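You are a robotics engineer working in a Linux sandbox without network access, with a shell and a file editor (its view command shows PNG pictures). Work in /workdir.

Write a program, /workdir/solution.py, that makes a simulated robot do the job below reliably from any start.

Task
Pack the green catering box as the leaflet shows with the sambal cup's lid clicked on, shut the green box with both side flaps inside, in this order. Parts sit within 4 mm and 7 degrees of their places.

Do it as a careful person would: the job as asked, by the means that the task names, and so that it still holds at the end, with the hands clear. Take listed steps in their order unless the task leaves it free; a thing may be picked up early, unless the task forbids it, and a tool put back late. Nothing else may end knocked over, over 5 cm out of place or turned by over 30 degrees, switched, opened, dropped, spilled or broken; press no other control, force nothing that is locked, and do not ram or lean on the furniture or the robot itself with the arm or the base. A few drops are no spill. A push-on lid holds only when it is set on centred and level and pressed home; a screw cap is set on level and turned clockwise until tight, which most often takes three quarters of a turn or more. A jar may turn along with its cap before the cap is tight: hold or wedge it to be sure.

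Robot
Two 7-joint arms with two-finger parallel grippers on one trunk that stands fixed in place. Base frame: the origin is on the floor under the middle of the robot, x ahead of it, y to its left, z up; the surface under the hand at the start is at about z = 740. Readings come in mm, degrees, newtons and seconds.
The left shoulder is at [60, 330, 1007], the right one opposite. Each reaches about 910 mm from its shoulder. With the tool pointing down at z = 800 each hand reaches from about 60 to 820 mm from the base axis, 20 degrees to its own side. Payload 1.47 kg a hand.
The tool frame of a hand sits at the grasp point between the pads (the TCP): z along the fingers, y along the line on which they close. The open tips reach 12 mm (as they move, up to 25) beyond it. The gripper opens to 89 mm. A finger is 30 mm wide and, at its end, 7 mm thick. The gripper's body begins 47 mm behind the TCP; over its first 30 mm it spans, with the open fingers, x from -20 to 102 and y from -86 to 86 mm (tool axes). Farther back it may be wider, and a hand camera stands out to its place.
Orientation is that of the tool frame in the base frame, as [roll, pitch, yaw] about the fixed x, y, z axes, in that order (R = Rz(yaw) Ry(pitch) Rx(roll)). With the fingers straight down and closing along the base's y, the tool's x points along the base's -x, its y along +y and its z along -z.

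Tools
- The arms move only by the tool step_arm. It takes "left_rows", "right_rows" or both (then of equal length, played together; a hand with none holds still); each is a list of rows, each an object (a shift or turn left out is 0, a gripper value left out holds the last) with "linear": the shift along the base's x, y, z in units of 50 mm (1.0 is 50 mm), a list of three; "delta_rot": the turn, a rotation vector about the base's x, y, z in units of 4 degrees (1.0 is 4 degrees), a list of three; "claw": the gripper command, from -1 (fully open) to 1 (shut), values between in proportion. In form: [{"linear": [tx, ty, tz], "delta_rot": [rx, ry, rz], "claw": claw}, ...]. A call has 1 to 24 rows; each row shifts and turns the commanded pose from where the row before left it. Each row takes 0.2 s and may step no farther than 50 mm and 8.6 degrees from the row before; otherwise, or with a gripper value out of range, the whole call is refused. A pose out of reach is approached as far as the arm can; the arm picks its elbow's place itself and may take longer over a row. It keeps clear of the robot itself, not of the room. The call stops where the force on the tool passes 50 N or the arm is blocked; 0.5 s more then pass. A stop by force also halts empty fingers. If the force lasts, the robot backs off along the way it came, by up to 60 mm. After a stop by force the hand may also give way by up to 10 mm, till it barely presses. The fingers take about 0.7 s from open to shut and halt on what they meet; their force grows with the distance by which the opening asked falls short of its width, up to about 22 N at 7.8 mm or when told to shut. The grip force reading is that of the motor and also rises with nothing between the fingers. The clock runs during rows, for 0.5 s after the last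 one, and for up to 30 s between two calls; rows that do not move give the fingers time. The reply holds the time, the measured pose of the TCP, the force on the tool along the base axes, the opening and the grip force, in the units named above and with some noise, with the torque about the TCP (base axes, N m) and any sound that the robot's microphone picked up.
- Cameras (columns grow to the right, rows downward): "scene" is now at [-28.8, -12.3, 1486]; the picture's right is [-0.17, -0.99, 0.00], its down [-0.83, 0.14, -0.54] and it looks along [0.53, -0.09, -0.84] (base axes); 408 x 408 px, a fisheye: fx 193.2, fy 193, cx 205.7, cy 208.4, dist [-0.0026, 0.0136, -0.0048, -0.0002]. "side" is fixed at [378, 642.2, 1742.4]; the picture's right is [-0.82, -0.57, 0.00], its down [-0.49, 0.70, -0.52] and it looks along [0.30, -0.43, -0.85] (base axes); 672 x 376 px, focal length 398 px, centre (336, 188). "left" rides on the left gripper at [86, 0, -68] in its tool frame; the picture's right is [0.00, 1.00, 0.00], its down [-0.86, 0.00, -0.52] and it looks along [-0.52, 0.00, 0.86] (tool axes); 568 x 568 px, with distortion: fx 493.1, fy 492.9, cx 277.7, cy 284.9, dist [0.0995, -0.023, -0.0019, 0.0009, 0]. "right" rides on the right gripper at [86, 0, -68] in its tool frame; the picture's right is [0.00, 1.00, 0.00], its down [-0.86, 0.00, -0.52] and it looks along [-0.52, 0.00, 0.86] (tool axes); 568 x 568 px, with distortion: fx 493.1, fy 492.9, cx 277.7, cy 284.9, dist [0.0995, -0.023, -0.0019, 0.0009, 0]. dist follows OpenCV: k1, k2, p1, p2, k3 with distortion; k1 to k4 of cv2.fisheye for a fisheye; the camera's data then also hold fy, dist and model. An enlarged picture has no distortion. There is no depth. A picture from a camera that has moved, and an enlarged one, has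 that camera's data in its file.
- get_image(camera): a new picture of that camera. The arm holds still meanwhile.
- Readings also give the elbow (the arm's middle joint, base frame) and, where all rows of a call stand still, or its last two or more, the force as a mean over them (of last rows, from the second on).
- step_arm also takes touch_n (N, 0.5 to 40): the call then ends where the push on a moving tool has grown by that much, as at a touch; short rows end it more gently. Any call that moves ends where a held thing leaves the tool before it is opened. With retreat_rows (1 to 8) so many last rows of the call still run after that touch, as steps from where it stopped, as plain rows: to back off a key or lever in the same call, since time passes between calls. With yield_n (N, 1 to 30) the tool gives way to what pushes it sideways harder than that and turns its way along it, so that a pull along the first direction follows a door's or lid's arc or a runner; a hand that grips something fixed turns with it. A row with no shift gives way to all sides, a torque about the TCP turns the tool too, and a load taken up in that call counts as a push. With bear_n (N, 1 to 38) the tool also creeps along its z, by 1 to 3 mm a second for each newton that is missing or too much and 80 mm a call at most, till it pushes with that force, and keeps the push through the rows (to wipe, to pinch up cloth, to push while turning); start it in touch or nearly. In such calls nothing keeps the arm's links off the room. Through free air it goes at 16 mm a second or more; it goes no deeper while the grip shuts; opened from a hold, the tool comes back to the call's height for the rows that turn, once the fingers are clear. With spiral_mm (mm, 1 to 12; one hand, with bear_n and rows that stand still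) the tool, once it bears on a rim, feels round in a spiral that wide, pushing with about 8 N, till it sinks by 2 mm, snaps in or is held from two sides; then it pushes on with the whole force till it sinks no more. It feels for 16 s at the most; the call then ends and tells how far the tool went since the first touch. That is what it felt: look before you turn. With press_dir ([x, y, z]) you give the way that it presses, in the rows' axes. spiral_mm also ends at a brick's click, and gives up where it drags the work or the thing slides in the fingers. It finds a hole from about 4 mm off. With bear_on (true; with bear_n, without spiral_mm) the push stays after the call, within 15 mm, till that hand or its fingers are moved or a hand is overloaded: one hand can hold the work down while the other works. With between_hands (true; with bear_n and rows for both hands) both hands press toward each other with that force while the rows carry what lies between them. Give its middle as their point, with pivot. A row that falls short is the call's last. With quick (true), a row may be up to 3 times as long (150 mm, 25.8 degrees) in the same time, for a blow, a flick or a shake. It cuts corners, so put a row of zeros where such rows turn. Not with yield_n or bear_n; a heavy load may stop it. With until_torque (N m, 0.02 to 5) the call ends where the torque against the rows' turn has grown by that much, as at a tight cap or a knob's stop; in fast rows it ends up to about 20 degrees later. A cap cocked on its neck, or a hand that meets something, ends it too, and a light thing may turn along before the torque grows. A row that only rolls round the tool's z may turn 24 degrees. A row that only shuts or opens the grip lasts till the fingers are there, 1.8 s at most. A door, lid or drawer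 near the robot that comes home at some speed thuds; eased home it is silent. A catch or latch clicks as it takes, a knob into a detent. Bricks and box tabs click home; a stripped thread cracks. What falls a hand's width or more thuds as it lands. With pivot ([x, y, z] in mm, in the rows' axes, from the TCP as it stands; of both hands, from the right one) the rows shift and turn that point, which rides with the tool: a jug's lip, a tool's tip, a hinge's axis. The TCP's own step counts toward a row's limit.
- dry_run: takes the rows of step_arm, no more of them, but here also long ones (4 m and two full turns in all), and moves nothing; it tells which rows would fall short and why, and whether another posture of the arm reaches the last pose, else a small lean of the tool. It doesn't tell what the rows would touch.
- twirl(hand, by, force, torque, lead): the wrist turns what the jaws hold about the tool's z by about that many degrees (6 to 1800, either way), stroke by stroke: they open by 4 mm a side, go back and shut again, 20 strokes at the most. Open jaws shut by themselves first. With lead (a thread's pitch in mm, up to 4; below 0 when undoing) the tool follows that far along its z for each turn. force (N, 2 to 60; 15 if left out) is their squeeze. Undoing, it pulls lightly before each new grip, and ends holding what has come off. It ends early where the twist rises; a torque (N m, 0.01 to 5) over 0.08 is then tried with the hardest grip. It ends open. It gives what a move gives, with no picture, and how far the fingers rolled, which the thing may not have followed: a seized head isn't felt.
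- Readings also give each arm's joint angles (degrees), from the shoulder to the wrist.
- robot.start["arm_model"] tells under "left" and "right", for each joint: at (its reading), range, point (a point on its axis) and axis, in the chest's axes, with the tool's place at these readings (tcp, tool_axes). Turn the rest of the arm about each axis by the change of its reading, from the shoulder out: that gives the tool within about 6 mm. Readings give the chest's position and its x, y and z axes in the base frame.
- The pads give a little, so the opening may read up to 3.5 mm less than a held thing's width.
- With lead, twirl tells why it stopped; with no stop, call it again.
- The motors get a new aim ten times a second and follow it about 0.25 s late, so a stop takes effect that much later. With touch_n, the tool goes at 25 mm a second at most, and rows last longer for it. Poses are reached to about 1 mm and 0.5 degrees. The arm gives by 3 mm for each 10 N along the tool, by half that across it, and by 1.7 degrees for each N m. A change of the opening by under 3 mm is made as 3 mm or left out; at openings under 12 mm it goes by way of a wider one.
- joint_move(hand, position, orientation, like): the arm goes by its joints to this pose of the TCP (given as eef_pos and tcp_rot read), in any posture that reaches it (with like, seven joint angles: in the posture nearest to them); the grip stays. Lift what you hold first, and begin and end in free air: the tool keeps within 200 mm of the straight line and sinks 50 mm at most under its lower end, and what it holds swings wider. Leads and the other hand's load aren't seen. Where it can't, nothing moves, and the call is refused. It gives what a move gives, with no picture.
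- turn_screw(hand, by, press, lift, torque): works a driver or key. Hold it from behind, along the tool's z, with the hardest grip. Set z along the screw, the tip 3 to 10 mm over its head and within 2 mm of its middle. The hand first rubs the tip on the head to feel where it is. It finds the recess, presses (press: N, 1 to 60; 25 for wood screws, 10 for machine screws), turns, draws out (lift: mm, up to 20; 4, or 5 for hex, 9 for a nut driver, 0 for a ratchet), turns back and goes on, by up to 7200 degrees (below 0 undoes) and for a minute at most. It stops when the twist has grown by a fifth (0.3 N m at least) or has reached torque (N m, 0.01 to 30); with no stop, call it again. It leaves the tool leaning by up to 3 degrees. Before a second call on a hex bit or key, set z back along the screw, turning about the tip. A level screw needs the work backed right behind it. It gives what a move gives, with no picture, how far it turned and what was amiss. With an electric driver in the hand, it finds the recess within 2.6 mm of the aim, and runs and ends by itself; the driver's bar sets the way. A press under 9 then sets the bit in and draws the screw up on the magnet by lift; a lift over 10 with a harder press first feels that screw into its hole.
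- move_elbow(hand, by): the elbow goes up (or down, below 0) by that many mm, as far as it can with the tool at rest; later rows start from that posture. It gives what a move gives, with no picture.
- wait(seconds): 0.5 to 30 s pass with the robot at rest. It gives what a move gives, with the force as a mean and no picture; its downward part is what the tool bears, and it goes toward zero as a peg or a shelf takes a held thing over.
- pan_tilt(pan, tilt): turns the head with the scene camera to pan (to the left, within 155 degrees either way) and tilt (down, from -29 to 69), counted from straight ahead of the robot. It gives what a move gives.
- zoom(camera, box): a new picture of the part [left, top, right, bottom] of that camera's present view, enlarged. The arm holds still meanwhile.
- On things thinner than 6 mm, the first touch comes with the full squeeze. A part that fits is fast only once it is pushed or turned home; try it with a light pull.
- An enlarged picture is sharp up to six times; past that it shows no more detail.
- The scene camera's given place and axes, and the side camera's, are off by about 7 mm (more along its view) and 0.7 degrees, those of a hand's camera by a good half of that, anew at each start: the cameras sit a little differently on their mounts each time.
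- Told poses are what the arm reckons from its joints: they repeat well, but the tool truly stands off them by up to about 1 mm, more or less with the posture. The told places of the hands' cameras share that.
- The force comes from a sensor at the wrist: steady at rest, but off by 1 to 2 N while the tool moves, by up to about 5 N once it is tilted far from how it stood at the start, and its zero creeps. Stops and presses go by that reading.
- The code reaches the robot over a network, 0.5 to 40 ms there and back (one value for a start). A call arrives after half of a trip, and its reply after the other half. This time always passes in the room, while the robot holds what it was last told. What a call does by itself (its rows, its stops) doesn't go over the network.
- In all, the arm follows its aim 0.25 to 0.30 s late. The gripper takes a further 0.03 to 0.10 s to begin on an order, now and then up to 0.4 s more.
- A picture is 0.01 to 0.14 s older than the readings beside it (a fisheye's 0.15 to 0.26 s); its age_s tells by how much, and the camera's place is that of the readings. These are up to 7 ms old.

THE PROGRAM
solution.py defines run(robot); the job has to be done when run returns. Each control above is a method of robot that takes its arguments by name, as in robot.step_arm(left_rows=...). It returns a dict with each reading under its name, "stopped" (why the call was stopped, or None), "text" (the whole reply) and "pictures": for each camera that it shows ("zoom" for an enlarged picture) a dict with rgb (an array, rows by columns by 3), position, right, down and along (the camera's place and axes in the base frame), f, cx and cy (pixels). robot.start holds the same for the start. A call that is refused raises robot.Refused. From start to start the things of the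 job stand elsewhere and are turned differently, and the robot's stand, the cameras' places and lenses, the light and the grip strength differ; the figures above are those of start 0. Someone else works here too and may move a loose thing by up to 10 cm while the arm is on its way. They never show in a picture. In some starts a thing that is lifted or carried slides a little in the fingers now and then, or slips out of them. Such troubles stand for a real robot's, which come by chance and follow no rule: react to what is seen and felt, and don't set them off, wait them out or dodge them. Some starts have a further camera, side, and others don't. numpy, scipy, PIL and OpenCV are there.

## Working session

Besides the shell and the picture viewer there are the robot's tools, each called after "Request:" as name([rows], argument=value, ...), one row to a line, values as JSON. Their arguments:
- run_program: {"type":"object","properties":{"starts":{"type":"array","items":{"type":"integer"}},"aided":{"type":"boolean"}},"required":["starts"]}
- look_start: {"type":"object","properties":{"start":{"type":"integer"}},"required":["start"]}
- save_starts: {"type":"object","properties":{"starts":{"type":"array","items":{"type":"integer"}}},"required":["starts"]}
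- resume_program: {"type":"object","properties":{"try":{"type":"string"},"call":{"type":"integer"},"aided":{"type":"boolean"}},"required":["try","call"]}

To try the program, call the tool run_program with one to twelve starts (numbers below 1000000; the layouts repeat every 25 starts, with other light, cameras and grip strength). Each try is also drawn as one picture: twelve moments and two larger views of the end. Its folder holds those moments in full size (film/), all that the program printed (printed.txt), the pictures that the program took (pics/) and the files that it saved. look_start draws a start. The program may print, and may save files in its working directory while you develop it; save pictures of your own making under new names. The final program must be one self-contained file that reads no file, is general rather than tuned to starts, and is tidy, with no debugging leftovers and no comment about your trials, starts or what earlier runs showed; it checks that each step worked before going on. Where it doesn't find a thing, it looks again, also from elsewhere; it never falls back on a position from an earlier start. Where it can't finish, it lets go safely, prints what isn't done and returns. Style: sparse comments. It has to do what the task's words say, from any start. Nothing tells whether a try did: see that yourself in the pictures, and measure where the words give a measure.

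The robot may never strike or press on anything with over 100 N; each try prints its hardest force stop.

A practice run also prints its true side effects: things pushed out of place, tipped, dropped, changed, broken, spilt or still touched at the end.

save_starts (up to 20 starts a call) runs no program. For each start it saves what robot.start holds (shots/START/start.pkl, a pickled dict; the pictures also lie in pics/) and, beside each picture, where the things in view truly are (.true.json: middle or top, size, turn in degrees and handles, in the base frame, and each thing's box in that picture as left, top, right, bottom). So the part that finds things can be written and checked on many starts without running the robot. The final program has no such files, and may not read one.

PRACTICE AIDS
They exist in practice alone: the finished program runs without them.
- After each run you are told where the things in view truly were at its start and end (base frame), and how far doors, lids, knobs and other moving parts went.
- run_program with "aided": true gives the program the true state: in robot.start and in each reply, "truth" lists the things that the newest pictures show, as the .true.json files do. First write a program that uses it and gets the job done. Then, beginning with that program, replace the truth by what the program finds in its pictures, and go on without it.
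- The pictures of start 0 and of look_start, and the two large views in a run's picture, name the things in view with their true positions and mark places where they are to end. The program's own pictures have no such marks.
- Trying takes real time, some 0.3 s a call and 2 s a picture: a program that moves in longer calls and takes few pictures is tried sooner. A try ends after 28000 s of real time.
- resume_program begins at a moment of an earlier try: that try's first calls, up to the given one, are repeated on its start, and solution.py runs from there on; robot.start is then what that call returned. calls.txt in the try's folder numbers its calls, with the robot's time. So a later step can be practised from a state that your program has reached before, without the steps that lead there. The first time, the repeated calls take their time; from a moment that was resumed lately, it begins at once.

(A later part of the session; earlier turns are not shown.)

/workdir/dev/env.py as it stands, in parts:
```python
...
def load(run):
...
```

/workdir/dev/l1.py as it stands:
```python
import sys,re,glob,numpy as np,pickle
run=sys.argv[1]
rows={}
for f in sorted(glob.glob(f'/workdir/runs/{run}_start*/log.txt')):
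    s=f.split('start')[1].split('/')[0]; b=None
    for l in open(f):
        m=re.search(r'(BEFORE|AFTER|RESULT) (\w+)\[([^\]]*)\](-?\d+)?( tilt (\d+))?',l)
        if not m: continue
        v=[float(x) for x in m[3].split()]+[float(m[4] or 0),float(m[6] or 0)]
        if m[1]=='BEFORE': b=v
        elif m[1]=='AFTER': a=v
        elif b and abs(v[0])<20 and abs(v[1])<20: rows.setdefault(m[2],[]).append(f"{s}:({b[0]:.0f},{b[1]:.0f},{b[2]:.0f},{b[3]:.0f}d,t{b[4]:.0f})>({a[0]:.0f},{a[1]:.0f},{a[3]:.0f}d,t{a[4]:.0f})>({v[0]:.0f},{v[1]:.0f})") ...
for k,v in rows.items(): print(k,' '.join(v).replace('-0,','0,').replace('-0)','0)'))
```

Request:
run_program(starts=[0,1,2,3,4,5,6,7], aided=true)

```text
start 0: the program ran to its end; ended at 844 s after 624 calls; force stops 0; side effects: none; picture: runs/033_start0/film.png
truly, at the start (base frame, mm): green catering box middle [452.0, 110.0, 769.0], turned -27.0 degrees; divided liner middle [453.0, 334.0, 753.0], turned 92.0 degrees; paper rice parcel middle [698.0, 314.0, 764.0], turned -96.0 degrees; baby cucumber middle [607.0, -250.0, 756.0], turned -17.0 degrees; fried drumstick middle [686.0, 204.0, 760.0], turned -88.0 degrees; sambal cup middle [609.0, -98.0, 755.0], turned -180.0 degrees; fried tofu middle [599.0, -314.0, 758.0], turned -102.0 degrees; fried tempeh middle [591.0, -377.0, 760.0], turned -93.0 degrees; sambal cup lid middle [810.0, 30.0, 745.0], turned 100.0 degrees; lid side flap middle [381.0, 241.0, 856.0], turned to -0.0 degrees (shut 101.0, open 0.0); box lid middle [491.0, 186.0, 865.0], turned to -8.1 degrees (shut 97.0, open 0.0); lid side flap middle [600.0, 128.0, 856.0], turned to -0.0 degrees (shut 101.0, open 0.0); shallow steel dish middle [691.0, 249.0, 746.0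], turned -96.0 degrees
truly, at the end (base frame, mm): green catering box middle [395.0, 0.0, 769.0], turned -88.0 degrees; divided liner middle [394.0, -1.0, 754.0], turned -88.0 degrees; paper rice parcel middle [410.0, 58.0, 763.0], turned 93.0 degrees; baby cucumber middle [351.0, 56.0, 756.0], turned 91.0 degrees; fried drumstick middle [429.0, -31.0, 760.0], turned -87.0 degrees; sambal cup middle [367.0, -1.0, 758.0], turned 61.0 degrees; fried tofu middle [369.0, -46.0, 758.0], turned -85.0 degrees; fried tempeh middle [369.0, -72.0, 759.0], turned -89.0 degrees; sambal cup lid middle [367.0, -1.0, 772.0], turned -168.0 degrees; lid side flap middle [401.0, 99.0, 775.0], turned to 96.9 degrees (shut 101.0, open 0.0); lid side flap middle [408.0, -98.0, 775.0], turned to 96.9 degrees (shut 101.0, open 0.0)
truly, parts that move: lid side flap turns from 101 (shut) to 0 (open) degrees: -0 at the start, -0 to -0 on the way, -0 at the end; box lid turns from 97 (shut) to 0 (open) degrees: -8.1 at the start, -11.9 to 98 on the way, 98 at the end; lid side flap turns from 101 (shut) to 0 (open) degrees: -0 at the start, -0 to -0 on the way, -0 at the end; lid side flap turns from 101 (shut) to 0 (open) degrees: -0 at the start, -0 to -0 on the way, -0 at the end; lid side flap turns from 101 (shut) to 0 (open) degrees: -0 at the start, -0 to -0 on the way, -0 at the end; lid side flap turns from 101 (shut) to 0 (open) degrees: -0 at the start, -0 to -0 on the way, -0 at the end; lid side flap turns from 101 (shut) to 0 (open) degrees: -0 at the start, -0 to -0 on the way, -0 at the end; lid side flap turns from 101 (shut) to 0 (open) degrees: -0 at the start, -0 to -0 on the way, -0 at the end
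Trying again: stopped in row 5 (left hand): the force on the tool changed by as much as was asked; the commanded pose now lies on the row's line, as far along as the tool got
Trying again: stopped in row 5 (right hand): the force on the tool changed by as much as was asked; the commanded pose now lies on the row's line, as far along as the tool got
Trying again: stopped in row 1 (right hand): the force on the tool changed by as much as was asked; the commanded pose now lies on the row's line, as far along as the tool got
t=844 cpu=80 line[ 1.  -1.  -0.5]0 drum[ 1.3 -0.6 -0.5]1 rice[-1.6 -0.7 -1.5]1 cup[-0.4 -3.5 -1.5] cap[-0.4 -3.5 -0.5] tofu[ 2.7 -2.6 -1. ]3 temp[-1.8 -3.5 -1.5]-1 cucu[-1.9 -1.2 -1. ]-1

start 1: the program ran to its end; ended at 693 s after 520 calls; force stops 0; side effects: none; picture: runs/033_start1/film.png
truly, at the start (base frame, mm): green catering box middle [616.0, 5.0, 769.0], turned 97.0 degrees; divided liner middle [415.0, 288.0, 753.0], turned -171.0 degrees; paper rice parcel middle [703.0, 417.0, 764.0], turned -83.0 degrees; baby cucumber middle [684.0, -200.0, 756.0], turned -32.0 degrees; fried drumstick middle [717.0, 308.0, 760.0], turned -75.0 degrees; sambal cup middle [772.0, 139.0, 755.0], turned 128.0 degrees; fried tofu middle [659.0, -260.0, 758.0], turned -117.0 degrees; fried tempeh middle [635.0, -319.0, 760.0], turned -108.0 degrees; sambal cup lid middle [509.0, -171.0, 745.0], turned -100.0 degrees; lid side flap middle [548.0, -128.0, 856.0], turned to -0.0 degrees (shut 101.0, open 0.0); box lid middle [530.0, -7.0, 865.0], turned to -8.1 degrees (shut 97.0, open 0.0); lid side flap middle [516.0, 116.0, 856.0], turned to -0.0 degrees (shut 101.0, open 0.0); shallow steel dish middle [659.0, -260.0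, 746.0], turned -112.0 degrees; shallow steel dish middle [711.0, 353.0, 746.0], turned -83.0 degrees
truly, at the end (base frame, mm): green catering box middle [466.0, 34.0, 769.0], turned -90.0 degrees; divided liner middle [466.0, 32.0, 754.0], turned -90.0 degrees; paper rice parcel middle [466.0, 254.0, 760.0], turned -129.0 degrees; baby cucumber middle [425.0, 85.0, 756.0], turned 89.0 degrees; fried drumstick middle [498.0, -1.0, 760.0], turned -93.0 degrees; sambal cup middle [439.0, 35.0, 758.0], turned 10.0 degrees; fried tofu middle [439.0, -12.0, 758.0], turned -89.0 degrees; fried tempeh middle [439.0, -43.0, 759.0], turned -91.0 degrees; sambal cup lid middle [439.0, 35.0, 772.0], turned -32.0 degrees; lid side flap middle [476.0, 132.0, 775.0], turned to 96.9 degrees (shut 101.0, open 0.0)
truly, parts that move: lid side flap turns from 101 (shut) to 0 (open) degrees: -0 at the start, -0 to -0 on the way, -0 at the end; box lid turns from 97 (shut) to 0 (open) degrees: -8.1 at the start, -9.7 to 98 on the way, 98 at the end; lid side flap turns from 101 (shut) to 0 (open) degrees: -0 at the start, -0 to -0 on the way, -0 at the end; lid side flap turns from 101 (shut) to 0 (open) degrees: -0 at the start, -0 to -0 on the way, -0 at the end; lid side flap turns from 101 (shut) to 0 (open) degrees: -0 at the start, -0 to -0 on the way, -0 at the end; lid side flap turns from 101 (shut) to 0 (open) degrees: -0 at the start, -0 to -0 on the way, -0 at the end; lid side flap turns from 101 (shut) to 0 (open) degrees: -0 at the start, -0 to -0 on the way, -0 at the end; lid side flap turns from 101 (shut) to 0 (open) degrees: -0 at the start, -0 to -0 on the way, -0 at the end
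Trying again: the rice slipped out of the fingers
Trying again: the rice slipped out of the fingers
Trying again: the rice is not where it was
Trying again: the rice is not where it was
Trying again: the rice is not where it was
SKIP rice the rice is not where it was
t=693 cpu=50 line[ 2.   0.  -0.5]0 drum[ 4.1 -1.5 -0.5]-3 rice[-164.2  -17.7   -4.5]-39 cup[-1.4 -2.5 -1.5] cap[-1.4 -2.5 -0.5] tofu[ 3.6 -2.  -1. ]1 temp[ 4.2 -2.  -1.5]-1 cucu[ 4.6 -0.2 -1. ]-1

start 2: the program ran to its end; ended at 373 s after 255 calls; force stops 0; side effects: pressed on wall tiles with the arm or base; picture: runs/033_start2/film.png
truly, at the start (base frame, mm): green catering box middle [413.0, 93.0, 769.0], turned 41.0 degrees; divided liner middle [543.0, 384.0, 753.0], turned -62.0 degrees; paper rice parcel middle [736.0, 353.0, 764.0], turned -91.0 degrees; baby cucumber middle [648.0, -221.0, 756.0], turned -17.0 degrees; fried drumstick middle [735.0, 243.0, 760.0], turned -83.0 degrees; sambal cup middle [537.0, -82.0, 755.0], turned 150.0 degrees; fried tofu middle [640.0, -285.0, 758.0], turned -102.0 degrees; fried tempeh middle [633.0, -348.0, 760.0], turned -93.0 degrees; sambal cup lid middle [636.0, 93.0, 745.0], turned -65.0 degrees; lid side flap middle [451.0, 237.0, 856.0], turned to -0.0 degrees (shut 101.0, open 0.0); box lid middle [357.0, 158.0, 865.0], turned to -8.1 degrees (shut 97.0, open 0.0); lid side flap middle [265.0, 77.0, 856.0], turned to -0.0 degrees (shut 101.0, open 0.0); shallow steel dish middle [735.0, 288.0, 746.0], turned -91.0 degrees
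truly, at the end (base frame, mm): green catering box middle [404.0, 0.0, 769.0], turned -105.0 degrees; divided liner middle [405.0, 1.0, 754.0], turned -105.0 degrees; paper rice parcel middle [436.0, 49.0, 763.0], turned 72.0 degrees; baby cucumber middle [648.0, -221.0, 756.0], turned -17.0 degrees; fried drumstick middle [428.0, -38.0, 760.0], turned -106.0 degrees; sambal cup middle [383.0, 7.0, 758.0], turned -95.0 degrees; fried tofu middle [640.0, -285.0, 758.0], turned -102.0 degrees; fried tempeh middle [633.0, -348.0, 760.0], turned -93.0 degrees; sambal cup lid middle [636.0, 93.0, 745.0], turned -65.0 degrees; lid side flap middle [455.0, -141.0, 856.0], turned to -0.0 degrees (shut 101.0, open 0.0); box lid middle [489.0, -23.0, 864.0], turned to -9.1 degrees (shut 97.0, open 0.0); lid side flap middle [518.0, 97.0, 856.0], turned to -0.0 degrees (shut 101.0, open 0.0); shallow steel dish middle [640.0, -285.0, 746.0], turned -97.0 degrees
truly, parts that move: lid side flap turns from 101 (shut) to 0 (open) degrees: -0 at the start, -0 to -0 on the way, -0 at the end; box lid turns from 97 (shut) to 0 (open) degrees: -8.1 at the start, -9.1 to -8.1 on the way, -9.1 at the end; lid side flap turns from 101 (shut) to 0 (open) degrees: -0 at the start, -0 to -0 on the way, -0 at the end; lid side flap turns from 101 (shut) to 0 (open) degrees: -0 at the start, -0 to -0 on the way, -0 at the end; lid side flap turns from 101 (shut) to 0 (open) degrees: -0 at the start, -0 to -0 on the way, -0 at the end; lid side flap turns from 101 (shut) to 0 (open) degrees: -0 at the start, -0 to -0 on the way, -0 at the end; lid side flap turns from 101 (shut) to 0 (open) degrees: -0 at the start, -0 to -0 on the way, -0 at the end; lid side flap turns from 101 (shut)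 to 0 (open) degrees: -0 at the start, -0 to -0 on the way, -0 at the end
Trying again: stopped in row 5 (left hand): the force on the tool changed by as much as was asked; the commanded pose now lies on the row's line, as far along as the tool got
Trying again: stopped in row 8 (right hand): the arm was blocked (forearm on something outside); the commanded pose is now the measured one
Trying again: stopped in row 2 (right hand): the arm was blocked (forearm on something outside); the commanded pose is now the measured one
Trying again: stopped in row 2 (right hand): the arm was blocked (forearm on something outside); the commanded pose is now the measured one
Trying again: stopped in row 2 (right hand): the arm was blocked (forearm on something outside); the commanded pose is now the measured one
Trying again: stopped in row 2 (right hand): the arm was blocked (forearm on something outside); the commanded pose is now the measured one
Not done: stopped in row 2 (right hand): the arm was blocked (forearm on something outside); the commanded pose is now the measured one
t=373 cpu=50 line[-1.2  0.7 -0.5]0 drum[-0.4 -0.5 -0.5]-1 rice[ 0.2  0.5 -1.5]-3 cup[-1.7  2.4 -1.5] cap[-150.3  224.5  -27.5] tofu[171.8 326.7  -1. ]3 temp[204.1 336.3  -0.5]12 cucu[205.9 333.7  -1. ]88

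start 3: the program ran to its end; ended at 600 s after 443 calls; force stops 0; side effects: none; picture: runs/033_start3/film.png
truly, at the start (base frame, mm): green catering box middle [506.0, 7.0, 769.0], turned 111.0 degrees; divided liner middle [439.0, 311.0, 753.0], turned 115.0 degrees; paper rice parcel middle [726.0, 358.0, 764.0], turned -106.0 degrees; baby cucumber middle [679.0, -246.0, 756.0], turned 12.0 degrees; fried drumstick middle [696.0, 252.0, 760.0], turned -98.0 degrees; sambal cup middle [438.0, -223.0, 755.0], turned -96.0 degrees; fried tofu middle [703.0, -306.0, 758.0], turned -73.0 degrees; fried tempeh middle [727.0, -364.0, 760.0], turned -64.0 degrees; sambal cup lid middle [505.0, -176.0, 745.0], turned -8.0 degrees; box lid middle [426.0, -24.0, 865.0], turned to -8.1 degrees (shut 97.0, open 0.0); lid side flap middle [472.0, -138.0, 856.0], turned to -0.0 degrees (shut 101.0, open 0.0); lid side flap middle [384.0, 92.0, 856.0], turned to -0.0 degrees (shut 101.0, open 0.0)
truly, at the end (base frame, mm): green catering box middle [460.0, -2.0, 769.0], turned -76.0 degrees; divided liner middle [461.0, -3.0, 754.0], turned -77.0 degrees; paper rice parcel middle [468.0, 57.0, 763.0], turned -77.0 degrees; baby cucumber middle [410.0, 43.0, 756.0], turned 103.0 degrees; fried drumstick middle [502.0, -24.0, 760.0], turned -79.0 degrees; sambal cup middle [435.0, -6.0, 758.0], turned 67.0 degrees; fried tofu middle [446.0, -50.0, 758.0], turned -76.0 degrees; fried tempeh middle [452.0, -80.0, 759.0], turned -78.0 degrees; sambal cup lid middle [435.0, -6.0, 772.0], turned 128.0 degrees; lid side flap middle [445.0, 96.0, 775.0], turned to 96.9 degrees (shut 101.0, open 0.0)
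truly, parts that move: box lid turns from 97 (shut) to 0 (open) degrees: -8.1 at the start, -10.8 to 98 on the way, 98 at the end; lid side flap turns from 101 (shut) to 0 (open) degrees: -0 at the start, -0 to -0 on the way, -0 at the end; lid side flap turns from 101 (shut) to 0 (open) degrees: -0 at the start, -0 to -0 on the way, -0 at the end; lid side flap turns from 101 (shut) to 0 (open) degrees: -0 at the start, -0 to -0 on the way, -0 at the end; lid side flap turns from 101 (shut) to 0 (open) degrees: -0 at the start, -0 to -0 on the way, -0 at the end; lid side flap turns from 101 (shut) to 0 (open) degrees: -0 at the start, -0 to -0 on the way, -0 at the end; lid side flap turns from 101 (shut) to 0 (open) degrees: -0 at the start, -0 to -0 on the way, -0 at the end; lid side flap turns from 101 (shut) to 0 (open) degrees: -0 at the start, -0 to -0 on the way, -0 at the end
t=600 cpu=48 line[ 1.2  0.7 -0.5]-1 drum[ 0.6  1.9 -0.5]-3 rice[ 0.5  4.3 -1.5]-1 cup[-2.6 -0.7 -1.5] cap[-2.6 -0.7 -0.5] tofu[ 0.8 -0.2 -1. ]0 temp[ 0.9 -1.6 -1.5]-2 cucu[-0.2  3.2 -1. ]-1

start 4: the program ran to its end; ended at 761 s after 576 calls; force stops 0; side effects: none; picture: runs/033_start4/film.png
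truly, at the start (base frame, mm): green catering box middle [490.0, -71.0, 769.0], turned -44.0 degrees; divided liner middle [809.0, -7.0, 753.0], turned 105.0 degrees; paper rice parcel middle [576.0, 343.0, 764.0], turned -66.0 degrees; baby cucumber middle [775.0, -210.0, 756.0], turned -15.0 degrees; fried drumstick middle [620.0, 242.0, 760.0], turned -58.0 degrees; sambal cup middle [660.0, 23.0, 755.0], turned -137.0 degrees; fried tofu middle [770.0, -274.0, 758.0], turned -100.0 degrees; fried tempeh middle [764.0, -337.0, 760.0], turned -91.0 degrees; sambal cup lid middle [648.0, -335.0, 745.0], turned -144.0 degrees; lid side flap middle [461.0, 76.0, 856.0], turned to -0.0 degrees (shut 101.0, open 0.0); box lid middle [550.0, -9.0, 865.0], turned to -8.1 degrees (shut 97.0, open 0.0); lid side flap middle [637.0, -96.0, 856.0], turned to -0.0 degrees (shut 101.0, open 0.0)
truly, at the end (base frame, mm): green catering box middle [398.0, 1.0, 769.0], turned -89.0 degrees; divided liner middle [397.0, 0.0, 754.0], turned -90.0 degrees; paper rice parcel middle [414.0, 59.0, 763.0], turned 91.0 degrees; baby cucumber middle [355.0, 58.0, 756.0], turned 87.0 degrees; fried drumstick middle [428.0, -34.0, 760.0], turned -90.0 degrees; sambal cup middle [371.0, 3.0, 758.0], turned -158.0 degrees; fried tofu middle [374.0, -42.0, 758.0], turned 95.0 degrees; fried tempeh middle [369.0, -72.0, 759.0], turned 91.0 degrees; sambal cup lid middle [371.0, 3.0, 772.0], turned 18.0 degrees; lid side flap middle [405.0, 100.0, 775.0], turned to 96.9 degrees (shut 101.0, open 0.0); lid side flap middle [408.0, -98.0, 775.0], turned to 96.9 degrees (shut 101.0, open 0.0)
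truly, parts that move: lid side flap turns from 101 (shut) to 0 (open) degrees: -0 at the start, -0 to -0 on the way, -0 at the end; box lid turns from 97 (shut) to 0 (open) degrees: -8.1 at the start, -11.4 to 98 on the way, 98 at the end; lid side flap turns from 101 (shut) to 0 (open) degrees: -0 at the start, -0 to -0 on the way, -0 at the end; lid side flap turns from 101 (shut) to 0 (open) degrees: -0 at the start, -0 to -0 on the way, -0 at the end; lid side flap turns from 101 (shut) to 0 (open) degrees: -0 at the start, -0 to -0 on the way, -0 at the end; lid side flap turns from 101 (shut) to 0 (open) degrees: -0 at the start, -0 to -0 on the way, -0 at the end; lid side flap turns from 101 (shut) to 0 (open) degrees: -0 at the start, -0 to -0 on the way, -0 at the end; lid side flap turns from 101 (shut) to 0 (open) degrees: -0 at the start, -0 to -0 on the way, -0 at the end
Trying again: the left hand has no free way
Trying again: the cucumber is not where it was
t=761 cpu=85 line[ 1.  -1.  -0.5]-1 drum[ 4.6 -4.1 -0.5]-1 rice[-1.9 -0.7 -1.5]0 cup[-2.9 -2.5 -1.5] cap[-2.9 -2.5 -0.5] tofu[ 0.2  0.3 -1. ]4 temp[-0.3 -5.3 -1.5]0 cucu[-2.1 -1.2 -1. ]-4

start 5: the program ran to its end; ended at 938 s after 711 calls; force stops 0; side effects: none; picture: runs/033_start5/film.png
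truly, at the start (base frame, mm): green catering box middle [720.0, 20.0, 769.0], turned 70.0 degrees; divided liner middle [444.0, 131.0, 753.0], turned -143.0 degrees; paper rice parcel middle [728.0, 373.0, 764.0], turned -89.0 degrees; baby cucumber middle [706.0, -190.0, 756.0], turned -10.0 degrees; fried drumstick middle [731.0, 263.0, 760.0], turned -81.0 degrees; sambal cup middle [645.0, -469.0, 755.0], turned -64.0 degrees; fried tofu middle [706.0, -255.0, 758.0], turned -95.0 degrees; fried tempeh middle [706.0, -318.0, 760.0], turned -86.0 degrees; sambal cup lid middle [470.0, -226.0, 745.0], turned -62.0 degrees; lid side flap middle [599.0, -67.0, 856.0], turned to -0.0 degrees (shut 101.0, open 0.0); box lid middle [639.0, 49.0, 865.0], turned to -8.1 degrees (shut 97.0, open 0.0); lid side flap middle [683.0, 164.0, 856.0], turned to -0.0 degrees (shut 101.0, open 0.0); shallow steel dish middle [706.0, -255.0, 746.0], turned -90.0 degrees
truly, at the end (base frame, mm): green catering box middle [471.0, -2.0, 769.0], turned -89.0 degrees; divided liner middle [473.0, -2.0, 754.0], turned -89.0 degrees; paper rice parcel middle [492.0, 55.0, 763.0], turned 92.0 degrees; baby cucumber middle [433.0, 50.0, 756.0], turned -87.0 degrees; fried drumstick middle [506.0, -32.0, 760.0], turned -90.0 degrees; sambal cup middle [449.0, 1.0, 758.0], turned 20.0 degrees; fried tofu middle [448.0, -43.0, 758.0], turned 92.0 degrees; fried tempeh middle [450.0, -75.0, 759.0], turned -90.0 degrees; sambal cup lid middle [449.0, 1.0, 772.0], turned -137.0 degrees; lid side flap middle [483.0, -102.0, 826.0], turned to 91.4 degrees (shut 101.0, open 0.0); box lid middle [491.0, -1.0, 847.0], turned to 50.6 degrees (shut 97.0, open 0.0); lid side flap middle [481.0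, 100.0, 826.0], turned to 91.4 degrees (shut 101.0, open 0.0); shallow steel dish middle [706.0, -255.0, 746.0], turned -90.0 degrees
truly, parts that move: lid side flap turns from 101 (shut) to 0 (open) degrees: -0 at the start, -0 to -0 on the way, -0 at the end; box lid turns from 97 (shut) to 0 (open) degrees: -8.1 at the start, -11.3 to 50.8 on the way, 50.6 at the end; lid side flap turns from 101 (shut) to 0 (open) degrees: -0 at the start, -0 to -0 on the way, -0 at the end; lid side flap turns from 101 (shut) to 0 (open) degrees: -0 at the start, -0 to -0 on the way, -0 at the end; lid side flap turns from 101 (shut) to 0 (open) degrees: 0 at the start, 0 to 0 on the way, 0 at the end; lid side flap turns from 101 (shut) to 0 (open) degrees: -0 at the start, -0 to -0 on the way, -0 at the end; lid side flap turns from 101 (shut) to 0 (open) degrees: 0 at the start, 0 to 0 on the way, 0 at the end; lid side flap turns from 101 (shut) to 0 (open) degrees: -0 at the start, -0 to -0 on the way, -0 at the end
Trying again: stopped in row 5 (left hand): the force on the tool changed by as much as was asked; the commanded pose now lies on the row's line, as far along as the tool got
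Trying again: stopped in row 5 (left hand): the force on the tool changed by as much as was asked; the commanded pose now lies on the row's line, as far along as the tool got
Trying again: stopped in row 5 (left hand): the force on the tool changed by as much as was asked; the commanded pose now lies on the row's line, as far along as the tool got
Trying again: stopped in row 5 (left hand): the force on the tool changed by as much as was asked; the commanded pose now lies on the row's line, as far along as the tool got
Trying again: the drumstick is not where it was
Trying again: the cucumber slipped out of the fingers
Not done: stopped in row 24 (right hand): the arm was blocked; the commanded pose is now the measured one
t=938 cpu=71 line[ 0.   2.  -0.5]0 drum[-0.3  1.  -0.5]-1 rice[-0.8  4.3 -1.5]1 cup[-3.8  2.6 -1.5] cap[-3.8  2.6 -0.5] tofu[-1.8  1.3 -1. ]1 temp[-0.2  2.7 -1.5]-1 cucu[ 2.9  3.7 -1. ]2

start 6: the program ran to its end; ended at 471 s after 317 calls; force stops 0; side effects: none; picture: runs/033_start6/film.png
truly, at the start (base frame, mm): green catering box middle [519.0, -57.0, 769.0], turned 148.0 degrees; divided liner middle [445.0, 223.0, 753.0], turned 88.0 degrees; paper rice parcel middle [723.0, 285.0, 764.0], turned -113.0 degrees; baby cucumber middle [673.0, -334.0, 756.0], turned -16.0 degrees; fried drumstick middle [681.0, 184.0, 760.0], turned -105.0 degrees; sambal cup middle [523.0, -250.0, 755.0], turned -126.0 degrees; fried tofu middle [666.0, -398.0, 758.0], turned -101.0 degrees; fried tempeh middle [660.0, -461.0, 760.0], turned -92.0 degrees; sambal cup lid middle [710.0, -141.0, 745.0], turned 2.0 degrees; box lid middle [473.0, -130.0, 865.0], turned to -8.1 degrees (shut 97.0, open 0.0); lid side flap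 middle [370.0, -63.0, 856.0], turned to -0.0 degrees (shut 101.0, open 0.0); lid side flap middle [578.0, -194.0, 856.0], turned to -0.0 degrees (shut 101.0, open 0.0); shallow steel dish middle [698.0, 225.0, 746.0], turned -113.0 degrees
truly, at the end (base frame, mm): green catering box middle [466.0, -1.0, 769.0], turned -90.0 degrees; divided liner middle [466.0, -1.0, 754.0], turned -90.0 degrees; paper rice parcel middle [482.0, 52.0, 763.0], turned -89.0 degrees; baby cucumber middle [673.0, -334.0, 756.0], turned -16.0 degrees; fried drumstick middle [501.0, -33.0, 760.0], turned -90.0 degrees; sambal cup middle [441.0, -3.0, 758.0], turned 36.0 degrees; fried tofu middle [666.0, -398.0, 758.0], turned -101.0 degrees; fried tempeh middle [660.0, -461.0, 760.0], turned -92.0 degrees; sambal cup lid middle [441.0, -3.0, 772.0], turned 103.0 degrees; box lid middle [555.0, -1.0, 864.0], turned to -10.0 degrees (shut 97.0, open 0.0); lid side flap middle [553.0, -124.0, 856.0], turned to -0.0 degrees (shut 101.0, open 0.0); lid side flap middle [551.0, 122.0, 856.0], turned to -0.0 degrees (shut 101.0, open 0.0); shallow steel dish middle [698.0, 225.0, 746.0], turned -113.0 degrees
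truly, parts that move: box lid turns from 97 (shut) to 0 (open) degrees: -8.1 at the start, -10 to -8.1 on the way, -10 at the end; lid side flap turns from 101 (shut) to 0 (open) degrees: -0 at the start, -0 to -0 on the way, -0 at the end; lid side flap turns from 101 (shut) to 0 (open) degrees: -0 at the start, -0 to -0 on the way, -0 at the end; lid side flap turns from 101 (shut) to 0 (open) degrees: -0 at the start, -0 to -0 on the way, -0 at the end; lid side flap turns from 101 (shut) to 0 (open) degrees: -0 at the start, -0 to -0 on the way, -0 at the end; lid side flap turns from 101 (shut) to 0 (open) degrees: -0 at the start, -0 to -0 on the way, -0 at the end; lid side flap turns from 101 (shut) to 0 (open) degrees: -0 at the start, -0 to -0 on the way, -0 at the end; lid side flap turns from 101 (shut) to 0 (open) degrees: -0 at the start, -0 to -0 on the way, -0 at the end
Trying again: the tofu is out of reach
Trying again: the tofu is out of reach
Trying again: the tofu is out of reach
Trying again: the tofu is out of reach
Trying again: the tofu is out of reach
Not done: the tofu is out of reach
t=471 cpu=88 line[ 0.   0.  -0.5]0 drum[ 1.1  1.5 -0.5]0 rice[ 2.8 -1.7 -1.5]1 cup[ 1.6 -0.5 -1.5] cap[ 1.6 -0.5 -0.5] tofu[354.6 225.   -1. ]-11 temp[387.2 219.   -0.5]-2 cucu[388.6 247.8  -1. ]74

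start 7: the program ran to its end; ended at 611 s after 464 calls; force stops 0; side effects: none; picture: runs/033_start7/film.png
truly, at the start (base frame, mm): green catering box middle [572.0, 22.0, 769.0], turned -91.0 degrees; divided liner middle [423.0, 340.0, 753.0], turned -163.0 degrees; paper rice parcel middle [718.0, 375.0, 764.0], turned -89.0 degrees; baby cucumber middle [787.0, -109.0, 756.0], turned -25.0 degrees; fried drumstick middle [719.0, 265.0, 760.0], turned -81.0 degrees; sambal cup middle [488.0, -226.0, 755.0], turned -159.0 degrees; fried tofu middle [771.0, -172.0, 758.0], turned -110.0 degrees; fried tempeh middle [754.0, -233.0, 760.0], turned -101.0 degrees; sambal cup lid middle [581.0, -344.0, 745.0], turned 122.0 degrees; lid side flap middle [654.0, -103.0, 856.0], turned to -0.0 degrees (shut 101.0, open 0.0); lid side flap middle [658.0, 143.0, 856.0], turned to -0.0 degrees (shut 101.0, open 0.0); box lid middle [658.0, 20.0, 865.0], turned to -8.1 degrees (shut 97.0, open 0.0); shallow steel dish middle [771.0, -172.0, 746.0], turned -105.0 degrees; shallow steel dish middle [719.0, 310.0, 746.0], turned -89.0 degrees
truly, at the end (base frame, mm): green catering box middle [430.0, -1.0, 769.0], turned -91.0 degrees; divided liner middle [430.0, -1.0, 754.0], turned -91.0 degrees; paper rice parcel middle [450.0, 57.0, 763.0], turned 92.0 degrees; baby cucumber middle [387.0, 53.0, 756.0], turned 87.0 degrees; fried drumstick middle [463.0, -32.0, 760.0], turned -91.0 degrees; sambal cup middle [405.0, 3.0, 758.0], turned -113.0 degrees; fried tofu middle [404.0, -42.0, 758.0], turned 91.0 degrees; fried tempeh middle [403.0, -71.0, 759.0], turned -90.0 degrees; sambal cup lid middle [405.0, 3.0, 772.0], turned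 -146.0 degrees; lid side flap middle [443.0, -103.0, 831.0], turned to 90.5 degrees (shut 101.0, open 0.0); lid side flap middle [446.0, 100.0, 831.0], turned to 90.5 degrees (shut 101.0, open 0.0); box lid middle [456.0, -2.0, 851.0], turned to 45.6 degrees (shut 97.0, open 0.0)
truly, parts that move: lid side flap turns from 101 (shut) to 0 (open) degrees: -0 at the start, -0 to -0 on the way, -0 at the end; lid side flap turns from 101 (shut) to 0 (open) degrees: -0 at the start, -0 to -0 on the way, -0 at the end; box lid turns from 97 (shut) to 0 (open) degrees: -8.1 at the start, -10.3 to 45.6 on the way, 45.6 at the end; lid side flap turns from 101 (shut) to 0 (open) degrees: -0 at the start, -0 to -0 on the way, -0 at the end; lid side flap turns from 101 (shut) to 0 (open) degrees: -0 at the start, -0 to -0 on the way, -0 at the end; lid side flap turns from 101 (shut) to 0 (open) degrees: -0 at the start, -0 to -0 on the way, -0 at the end; lid side flap turns from 101 (shut) to 0 (open) degrees: -0 at the start, -0 to -0 on the way, -0 at the end; lid side flap turns from 101 (shut) to 0 (open) degrees: -0 at the start, -0 to -0 on the way, -0 at the end
Trying again: the cup is not in its place
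Not done: stopped in row 11 (right hand): the arm was blocked; the commanded pose is now the measured one
t=611 cpu=56 line[ 0.   0.  -0.5]0 drum[-0.5  0.  -0.5]0 rice[-2.5  1.3 -1.5]3 cup[-4.  -0.6 -1.5] cap[-4.  -0.6 -0.5] tofu[-1.  -0.3 -1. ]2 temp[-2.3 -0.8 -1.5]1 cucu[ 2.4 -3.1 -1. ]-2
```

```bash
cd /workdir && for s in 0 1 2 3 4 5 6 7; do echo == $s; grep -E "POSTURE|STOP|SLIP|NOWAY|grip 0 0\.[012]|Trace" runs/033_start$s/log.txt | sed -e 's/the force on the tool changed by as much as was asked; the commanded pose now lies on the row.s line, as far along as the tool got/TOUCH/' -e 's/; the commanded pose is now the measured one//' -e 's/step_arm stopped in //' | cut -c1-230 | head -16; done
```

```text
== 0
[98 140] STOP row 5 (left hand): TOUCH l[45,12,0,137,0,32,46] r[-5,-18,-1,103,13,96,86]
[262 346] STOP row 5 (right hand): TOUCH l[-6,-18,0,102,13,96,86] r[48,15,-1,132,1,33,23]
[451 585] STOP row 2 (right hand): TOUCH l[-6,-18,0,102,13,96,86] r[22,8,20,139,-6,33,46]
[517 660] STOP row 1 (right hand): TOUCH l[-6,-18,0,102,13,96,86] r[32,17,21,125,-9,40,-32]
[608 818]   grip 0 0.0 17.4
== 1
[132 186] STOP row 3 (left hand): TOUCH l[25,21,11,126,-42,21,-20] r[-6,-18,0,103,13,96,86]
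[161 215]   SLIP rice ['pack', 'bring'] from [703.1 418.6 744. ] at [703.1 418.9 813.4] lies [703.0, 389.0, 764.0] -39.0 tilt 0 [744.0, 784.0] box [467.3  35. ]
[162 215] STOP row 1 (left hand): the held thing left the tool l[-8,42,0,76,1,62,-1] r[-6,-18,0,103,13,96,86]
[186 246] STOP row 15 (left hand): the held thing left the tool l[0,-4,17,142,1,42,-33] r[-6,-18,0,103,13,96,86]
[190 248]   SLIP rice ['pack', 'bring'] from [703.5 390.4 744. ] at [441.1 217.2 811.9] lies [466.0, 254.0, 760.0] -129.0 tilt 0 [740.0, 780.0] box [467.1  35.1]
[504 667]   grip 0 0.0 22.5
== 2
[94 145] STOP row 5 (left hand): TOUCH l[45,11,-1,137,1,32,27] r[-8,-18,2,103,13,96,85]
[250 363] STOP row 8 (right hand): the arm was blocked (forearm on something outside) l[-6,-18,0,103,13,96,85] r[-80,37,110,142,-12,42,-60]
[251 365] STOP row 2 (right hand): the arm was blocked (forearm on something outside) l[-6,-18,0,103,13,96,86] r[-84,36,113,143,-6,40,-65]
[252 368] STOP row 2 (right hand): the arm was blocked (forearm on something outside) l[-6,-18,0,103,13,96,86] r[-87,36,115,144,-1,39,-71]
[253 369] STOP row 2 (right hand): the arm was blocked (forearm on something outside) l[-6,-18,0,103,13,96,86] r[-89,35,116,144,3,39,-75]
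[254 371] STOP row 2 (right hand): the arm was blocked (forearm on something outside) l[-6,-18,0,103,13,96,86] r[-92,34,118,145,7,39,-78]
[255 373] STOP row 2 (right hand): the arm was blocked (forearm on something outside) l[-6,-18,0,103,13,96,86] r[-94,34,118,145,12,40,-82]
== 3
[428 577]   grip 0 0.0 20.4
== 4
[83 130]   NOWAY left [ 556.7 -203.1  845.2] l[54,46,-2,80,-47,40,87] r[-8,-18,1,103,13,96,85] [ 430.   310.9 1167.2] 1
[83 130]   NOWAY right [ 430.  -311.  1166.7] l[54,46,-2,80,-47,40,87] r[-8,-18,1,103,13,96,85] [ 563.1 -190.3  950.3] 74
[520 667] STOP row 3 (right hand): TOUCH l[-6,-18,0,103,13,96,85] r[33,20,20,123,-10,38,-30]
[560 736]   grip 0 0.0 17.9
== 5
[127 179] STOP row 5 (left hand): TOUCH l[20,20,20,126,-12,36,49] r[-6,-18,0,103,13,96,86]
[139 198] STOP row 5 (left hand): TOUCH l[44,19,-4,126,2,35,39] r[-6,-18,0,103,13,96,86]
[150 216] STOP row 5 (left hand): TOUCH l[44,19,-4,126,2,35,39] r[-6,-18,0,103,13,96,86]
[161 233] STOP row 5 (left hand): TOUCH l[43,19,-3,126,1,35,40] r[-6,-18,0,103,13,96,86]
[577 747] STOP row 3 (right hand): TOUCH l[-6,-18,0,103,13,96,85] r[17,19,20,126,-9,37,-138]
[636 818] STOP row 10 (right hand): the held thing left the tool l[-6,-18,0,103,13,96,85] r[8,0,4,138,0,41,-14]
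[640 819]   SLIP cucumber ['pack', 'bring'] from [ 707.9 -191.4  744. ] at [ 466.9 -245.   811.7] lies [539.0, -260.0, 752.0] 70.0 tilt 0 [740.0, 765.0] box [469.7  -0.8]
[675 866] STOP row 2 (right hand): TOUCH l[-6,-18,0,103,13,96,85] r[24,28,23,112,-16,43,-34]
[711 938] STOP row 24 (right hand): the arm was blocked l[-6,-18,0,103,13,96,86] r[92,-33,-75,146,29,27,-93]
== 6
== 7
[455 596] STOP row 4 (right hand): the held thing left the tool l[25,12,2,112,4,63,32] r[81,21,-60,112,23,66,20]
[464 611] STOP row 11 (right hand): the arm was blocked l[-6,-18,0,103,13,96,85] r[72,-36,-49,105,-16,95,109]
```

```bash
cd /workdir && python3 dev/l1.py 033; for s in 0 5 7; do echo == $s; sed -n '/\] shut/,$p' runs/033_start$s/log.txt | cut -c1-200; done
```

```text
line 0:(1,-1,0,0d,t0)>(1,-1,0d,t0)>(1,-1) 1:(1,0,0,0d,t0)>(1,0,0d,t0)>(1,0) 2:(-1,0,0,0d,t0)>(-1,0,0d,t0)>(-1,1) 3:(1,1,0,-1d,t0)>(1,1,-1d,t0)>(1,1) 4:(1,0,0,0d,t0)>(1,0,0d,t0)>(1,0) 5:(0,2,0,-1d,t0)>(0,2,-1d,t0)>(0,2) 6:(0,1,0,0d,t1)>(1,1,0d,t0)>(1,1) 7:(0,1,0,0d,t0)>(0,1,0d,t0)>(0,1)
drum 0:(3,-2,14,-1d,t0)>(2,2,1d,t0)>(2,2) 1:(3,-2,16,-2d,t0)>(3,-2,-3d,t0)>(3,-2) 2:(0,-1,14,-2d,t0)>(0,-1,-1d,t0)>(0,-1) 3:(2,-2,14,-3d,t1)>(0,1,-2d,t0)>(0,1) 4:(5,-4,14,-1d,t1)>(5,-2,-1d,t0)>(5,-2) 5:(1,-1,14,-2d,t1)>(0,2,1d,t6)>(0,1) 6:(2,0,14,-1d,t1)>(1,2,0d,t0)>(1,2) 7:(0,-2,14,-2d,t0)>(0,0,-1d,t0)>(0,0)
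rice 0:(1,-2,8,0d,t0)>(-1,-2,1d,t0)>(-1,-2) 2:(-2,0,4,-2d,t5)>(0,0,-3d,t0)>(0,0) 3:(0,-1,8,0d,t0)>(2,0,1d,t0)>(2,0) 4:(1,-1,8,0d,t0)>(-1,0,0d,t0)>(-1,0) 5:(0,5,4,1d,t0)>(0,5,1d,t0)>(0,5) 6:(1,-1,8,-0d,t0)>(4,-2,1d,t0)>(4,-2) 7:(0,0,8,-1d,t0)>(-3,0,1d,t0)>(-3,0)
cup 0:(0,-2,0,0d,t0)>(0,-2,0d,t0)>(0,-2) 1:(0,0,0,0d,t0)>(0,0,0d,t0)>(0,0) 3:(0,0,0,0d,t0)>(1,0,0d,t0)>(1,0) 4:(2,-2,0,0d,t0)>(2,-2,0d,t0)>(2,-2) 5:(4,4,0,0d,t0)>(4,4,0d,t0)>(4,4) 6:(1,0,0,0d,t0)>(1,0,0d,t0)>(1,0) 7:(-2,0,0,0d,t0)>(-2,0,0d,t0)>(-2,0)
cap 0:(2,-2,0,0d,t0)>(2,-2,0d,t0)>(2,-2) 1:(1,0,0,0d,t0)>(1,0,0d,t0)>(1,0) 3:(-1,-2,0,0d,t0)>(-1,-2,0d,t0)>(-1,-2) 4:(-2,0,2,0d,t0)>(-2,0,0d,t0)>(-2,0) 5:(-1,2,0,0d,t0)>(-1,2,0d,t0)>(-1,2) 6:(2,0,0,0d,t0)>(2,0,0d,t0)>(2,0) 7:(-1,2,0,0d,t0)>(-1,2,0d,t0)>(-1,2)
tofu 0:(-1,-2,16,2d,t0)>(2,-2,3d,t0)>(2,-2) 1:(3,0,10,1d,t0)>(4,0,1d,t0)>(4,0) 3:(2,-1,10,1d,t0)>(2,-1,1d,t0)>(2,-1) 4:(-1,-1,9,3d,t1)>(1,2,4d,t0)>(1,2) 5:(0,2,9,2d,t0)>(-1,2,2d,t0)>(-1,2) 7:(-1,1,9,2d,t0)>(-1,1,2d,t0)>(-1,1)
temp 0:(-2,-3,8,0d,t0)>(-1,-2,-1d,t0)>(-1,-2) 1:(2,-1,8,-1d,t0)>(3,0,-1d,t0)>(3,0) 3:(1,-2,10,-1d,t0)>(1,-1,-1d,t0)>(1,-1) 4:(0,-2,10,0d,t0)>(-1,-3,0d,t0)>(-1,-3) 5:(0,3,10,-0d,t0)>(0,3,-0d,t0)>(0,3) 7:(-2,0,10,0d,t0)>(-2,1,1d,t0)>(-2,1)
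cucu 0:(-2,0,14,0d,t0)>(-2,1,-1d,t0)>(-2,1) 1:(3,2,13,-1d,t0)>(5,2,-1d,t0)>(5,1) 3:(0,0,14,1d,t1)>(0,4,-1d,t0)>(0,4) 4:(-6,0,15,-3d,t0)>(-2,2,-4d,t0)>(-2,1) 5:(5,4,12,1d,t0)>(3,5,3d,t0)>(3,5) 7:(0,3,13,0d,t0)>(2,0,-3d,t0)>(2,0)
== 0
[577 760] shut
[577 760] tuck_in
[578 762]   grip 25 24.5 0.0
[582 771]   grip 3.5 3.2 0.1
[584 776]   grip 25 24.8 0.1
[590 786]   grip 3.5 3.6 0.1
[592 790]   grip 0 0.4 16.8
[597 797]   grip 14 14.0 0.0
[598 798]   grip 14 14.0 0.1
[607 817]   fit box [147, 148] 0.91 moved 1.4 err [ 0.5  0.3 -0.5] -0.0 [47. 92. 92.]
[607 817] press_lid
[608 818]   grip 0 0.0 17.4
[611 826] TEXT step_arm heard: thud
[617 830]   creep 1.5 True 6 [ 0.3 -0.1 -6.2] [-2.1 -1.8  6.1] snapthud
[623 841]   fit box [149, 150] 0.89 moved 1.0 err [-0.3 -0.3 -0.5] 0.1 [-2. 97. 97.]
== 5
[686 881] shut
[686 881] tuck_in
[687 883]   grip 25 25.1 0.1
[691 892]   grip 3.5 2.6 0.0
[693 897]   grip 25 24.8 0.1
[699 907]   grip 3.5 0.7 2.4
[701 916]   grip 0 0.7 1.9
[706 923]   grip 14 13.9 0.0
[707 924]   grip 14 13.9 0.1
[711 938] STOP step_arm stopped in row 24 (right hand): the arm was blocked; the commanded pose is now the measured one l[-6,-18,0,103,13,96,86] r[92,-33,-75,146,29,27,-93]
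[711 938] TEXT step_arm the right forearm leant on something, up to 38 N
[711 938] TEXT step_arm hardest press of base, trunk or arm so far: 35 N
[711 938] TEXT step_arm stops so far: 1
[711 938] TROUBLE in shut stopped in row 24 (right hand): the arm was blocked; the commanded pose is now the measured one
== 7
[439 560] shut
[439 560] tuck_in
[440 562]   grip 25 25.2 0.0
[444 572]   grip 3.5 2.8 0.0
[446 577]   grip 25 24.8 0.0
[452 586]   grip 3.5 3.6 0.0
[454 596]   grip 0 0.4 2.8
[455 596] STOP step_arm stopped in row 4 (right hand): the held thing left the tool; the commanded pose is now the measured one l[25,12,2,112,4,63,32] r[81,21,-60,112,23,66,20]
[460 602]   grip 14 14.0 0.2
[461 603]   grip 14 14.0 0.1
[464 611] STOP step_arm stopped in row 11 (right hand): the arm was blocked; the commanded pose is now the measured one l[-6,-18,0,103,13,96,85] r[72,-36,-49,105,-16,95,109]
[464 611] TEXT step_arm the right forearm leant on something, up to 14 N
[464 611] TEXT step_arm stops so far: 1
[464 611] TROUBLE in tuck_in stopped in row 11 (right hand): the arm was blocked; the commanded pose is now the measured one
[464 611] TROUBLE in shut stopped in row 11 (right hand): the arm was blocked; the commanded pose is now the measured one
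```

```bash
cd /workdir && sed -n '444,466p' runs/033_start7/calls.txt | cut -c1-220; echo; sed -n '690,712p' runs/033_start5/calls.txt | cut -c1-220; echo; sed -n '240,252p' runs/033_start2/calls.txt | cut -c1-200; sed -n '/pack cap/,$p' runs/033_start2/log.txt | head -20 | cut -c1-200; python3 -c "
import pickle,numpy as np
d=pickle.load(open('runs/033_start2/shots.pkl','rb'))
m=d['start']['arm_model']['right']
print(m['range']); print(m['at']); print(np.round(m['point'])); print(np.round(m['axis'],2))
print([ (k,v) for k,v in d['start'].items() if 'allow' in k])
"
```

```text
444 571.6 s step_arm
445 575.3 s step_arm
446 576.6 s step_arm
447 577.5 s joint_move
448 580.1 s step_arm
449 581.7 s step_arm
450 581.7 s get_image
451 585.2 s step_arm
452 586.3 s step_arm
453 589.9 s step_arm
454 595.5 s step_arm
455 596.5 s step_arm
456 597.4 s step_arm
457 598.8 s step_arm
458 600.1 s step_arm
459 601.5 s step_arm
460 602.4 s step_arm
461 603.4 s step_arm
462 606.5 s step_arm
463 608.4 s joint_move
464 611.3 s step_arm

690 891.3 s step_arm
691 892.3 s step_arm
692 895.9 s step_arm
693 897.0 s step_arm
694 898.0 s joint_move
695 900.9 s joint_move
696 903.0 s step_arm
697 903.0 s get_image
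698 906.4 s step_arm
699 907.4 s step_arm
700 911.0 s step_arm
701 916.5 s step_arm
702 917.9 s step_arm
703 919.3 s step_arm
704 920.8 s step_arm
705 922.1 s step_arm
706 923.1 s step_arm
707 924.5 s step_arm
708 927.6 s step_arm
709 929.7 s joint_move
710 931.8 s joint_move
711 938.1 s step_arm

240 352.9 s get_image
241 353.7 s step_arm
242 354.5 s step_arm
243 355.3 s step_arm
244 356.6 s step_arm
245 356.7 s get_image
246 357.9 s step_arm
247 358.9 s wait
248 358.9 s get_image
249 360.5 s step_arm
250 363.4 s step_arm
251 365.2 s step_arm
252 367.6 s step_arm
[[-175.0, 175.0], [-116.0, 118.0], [-175.0, 175.0], [-3.0, 181.0], [-175.0, 175.0], [-95.0, 178.0], [-175.0, 175.0]]
[36.79, -12.18, 1.49, 109.03, 0.3, 83.08, -141.8]
[[  60. -330.    0.]
 [  60. -330.    0.]
 [  10. -367.  286.]
 [  51. -335.  298.]
 [ 325. -119.  334.]
 [ 325. -119.  334.]
 [ 385.  -72.  237.]]
[[ 0.    0.    1.  ]
 [-0.6   0.8   0.  ]
 [-0.17 -0.13  0.98]
 [-0.62  0.79 -0.01]
 [ 0.78  0.61 -0.12]
 [-0.62  0.79 -0.  ]
 [ 0.    0.   -1.  ]]
[]
```

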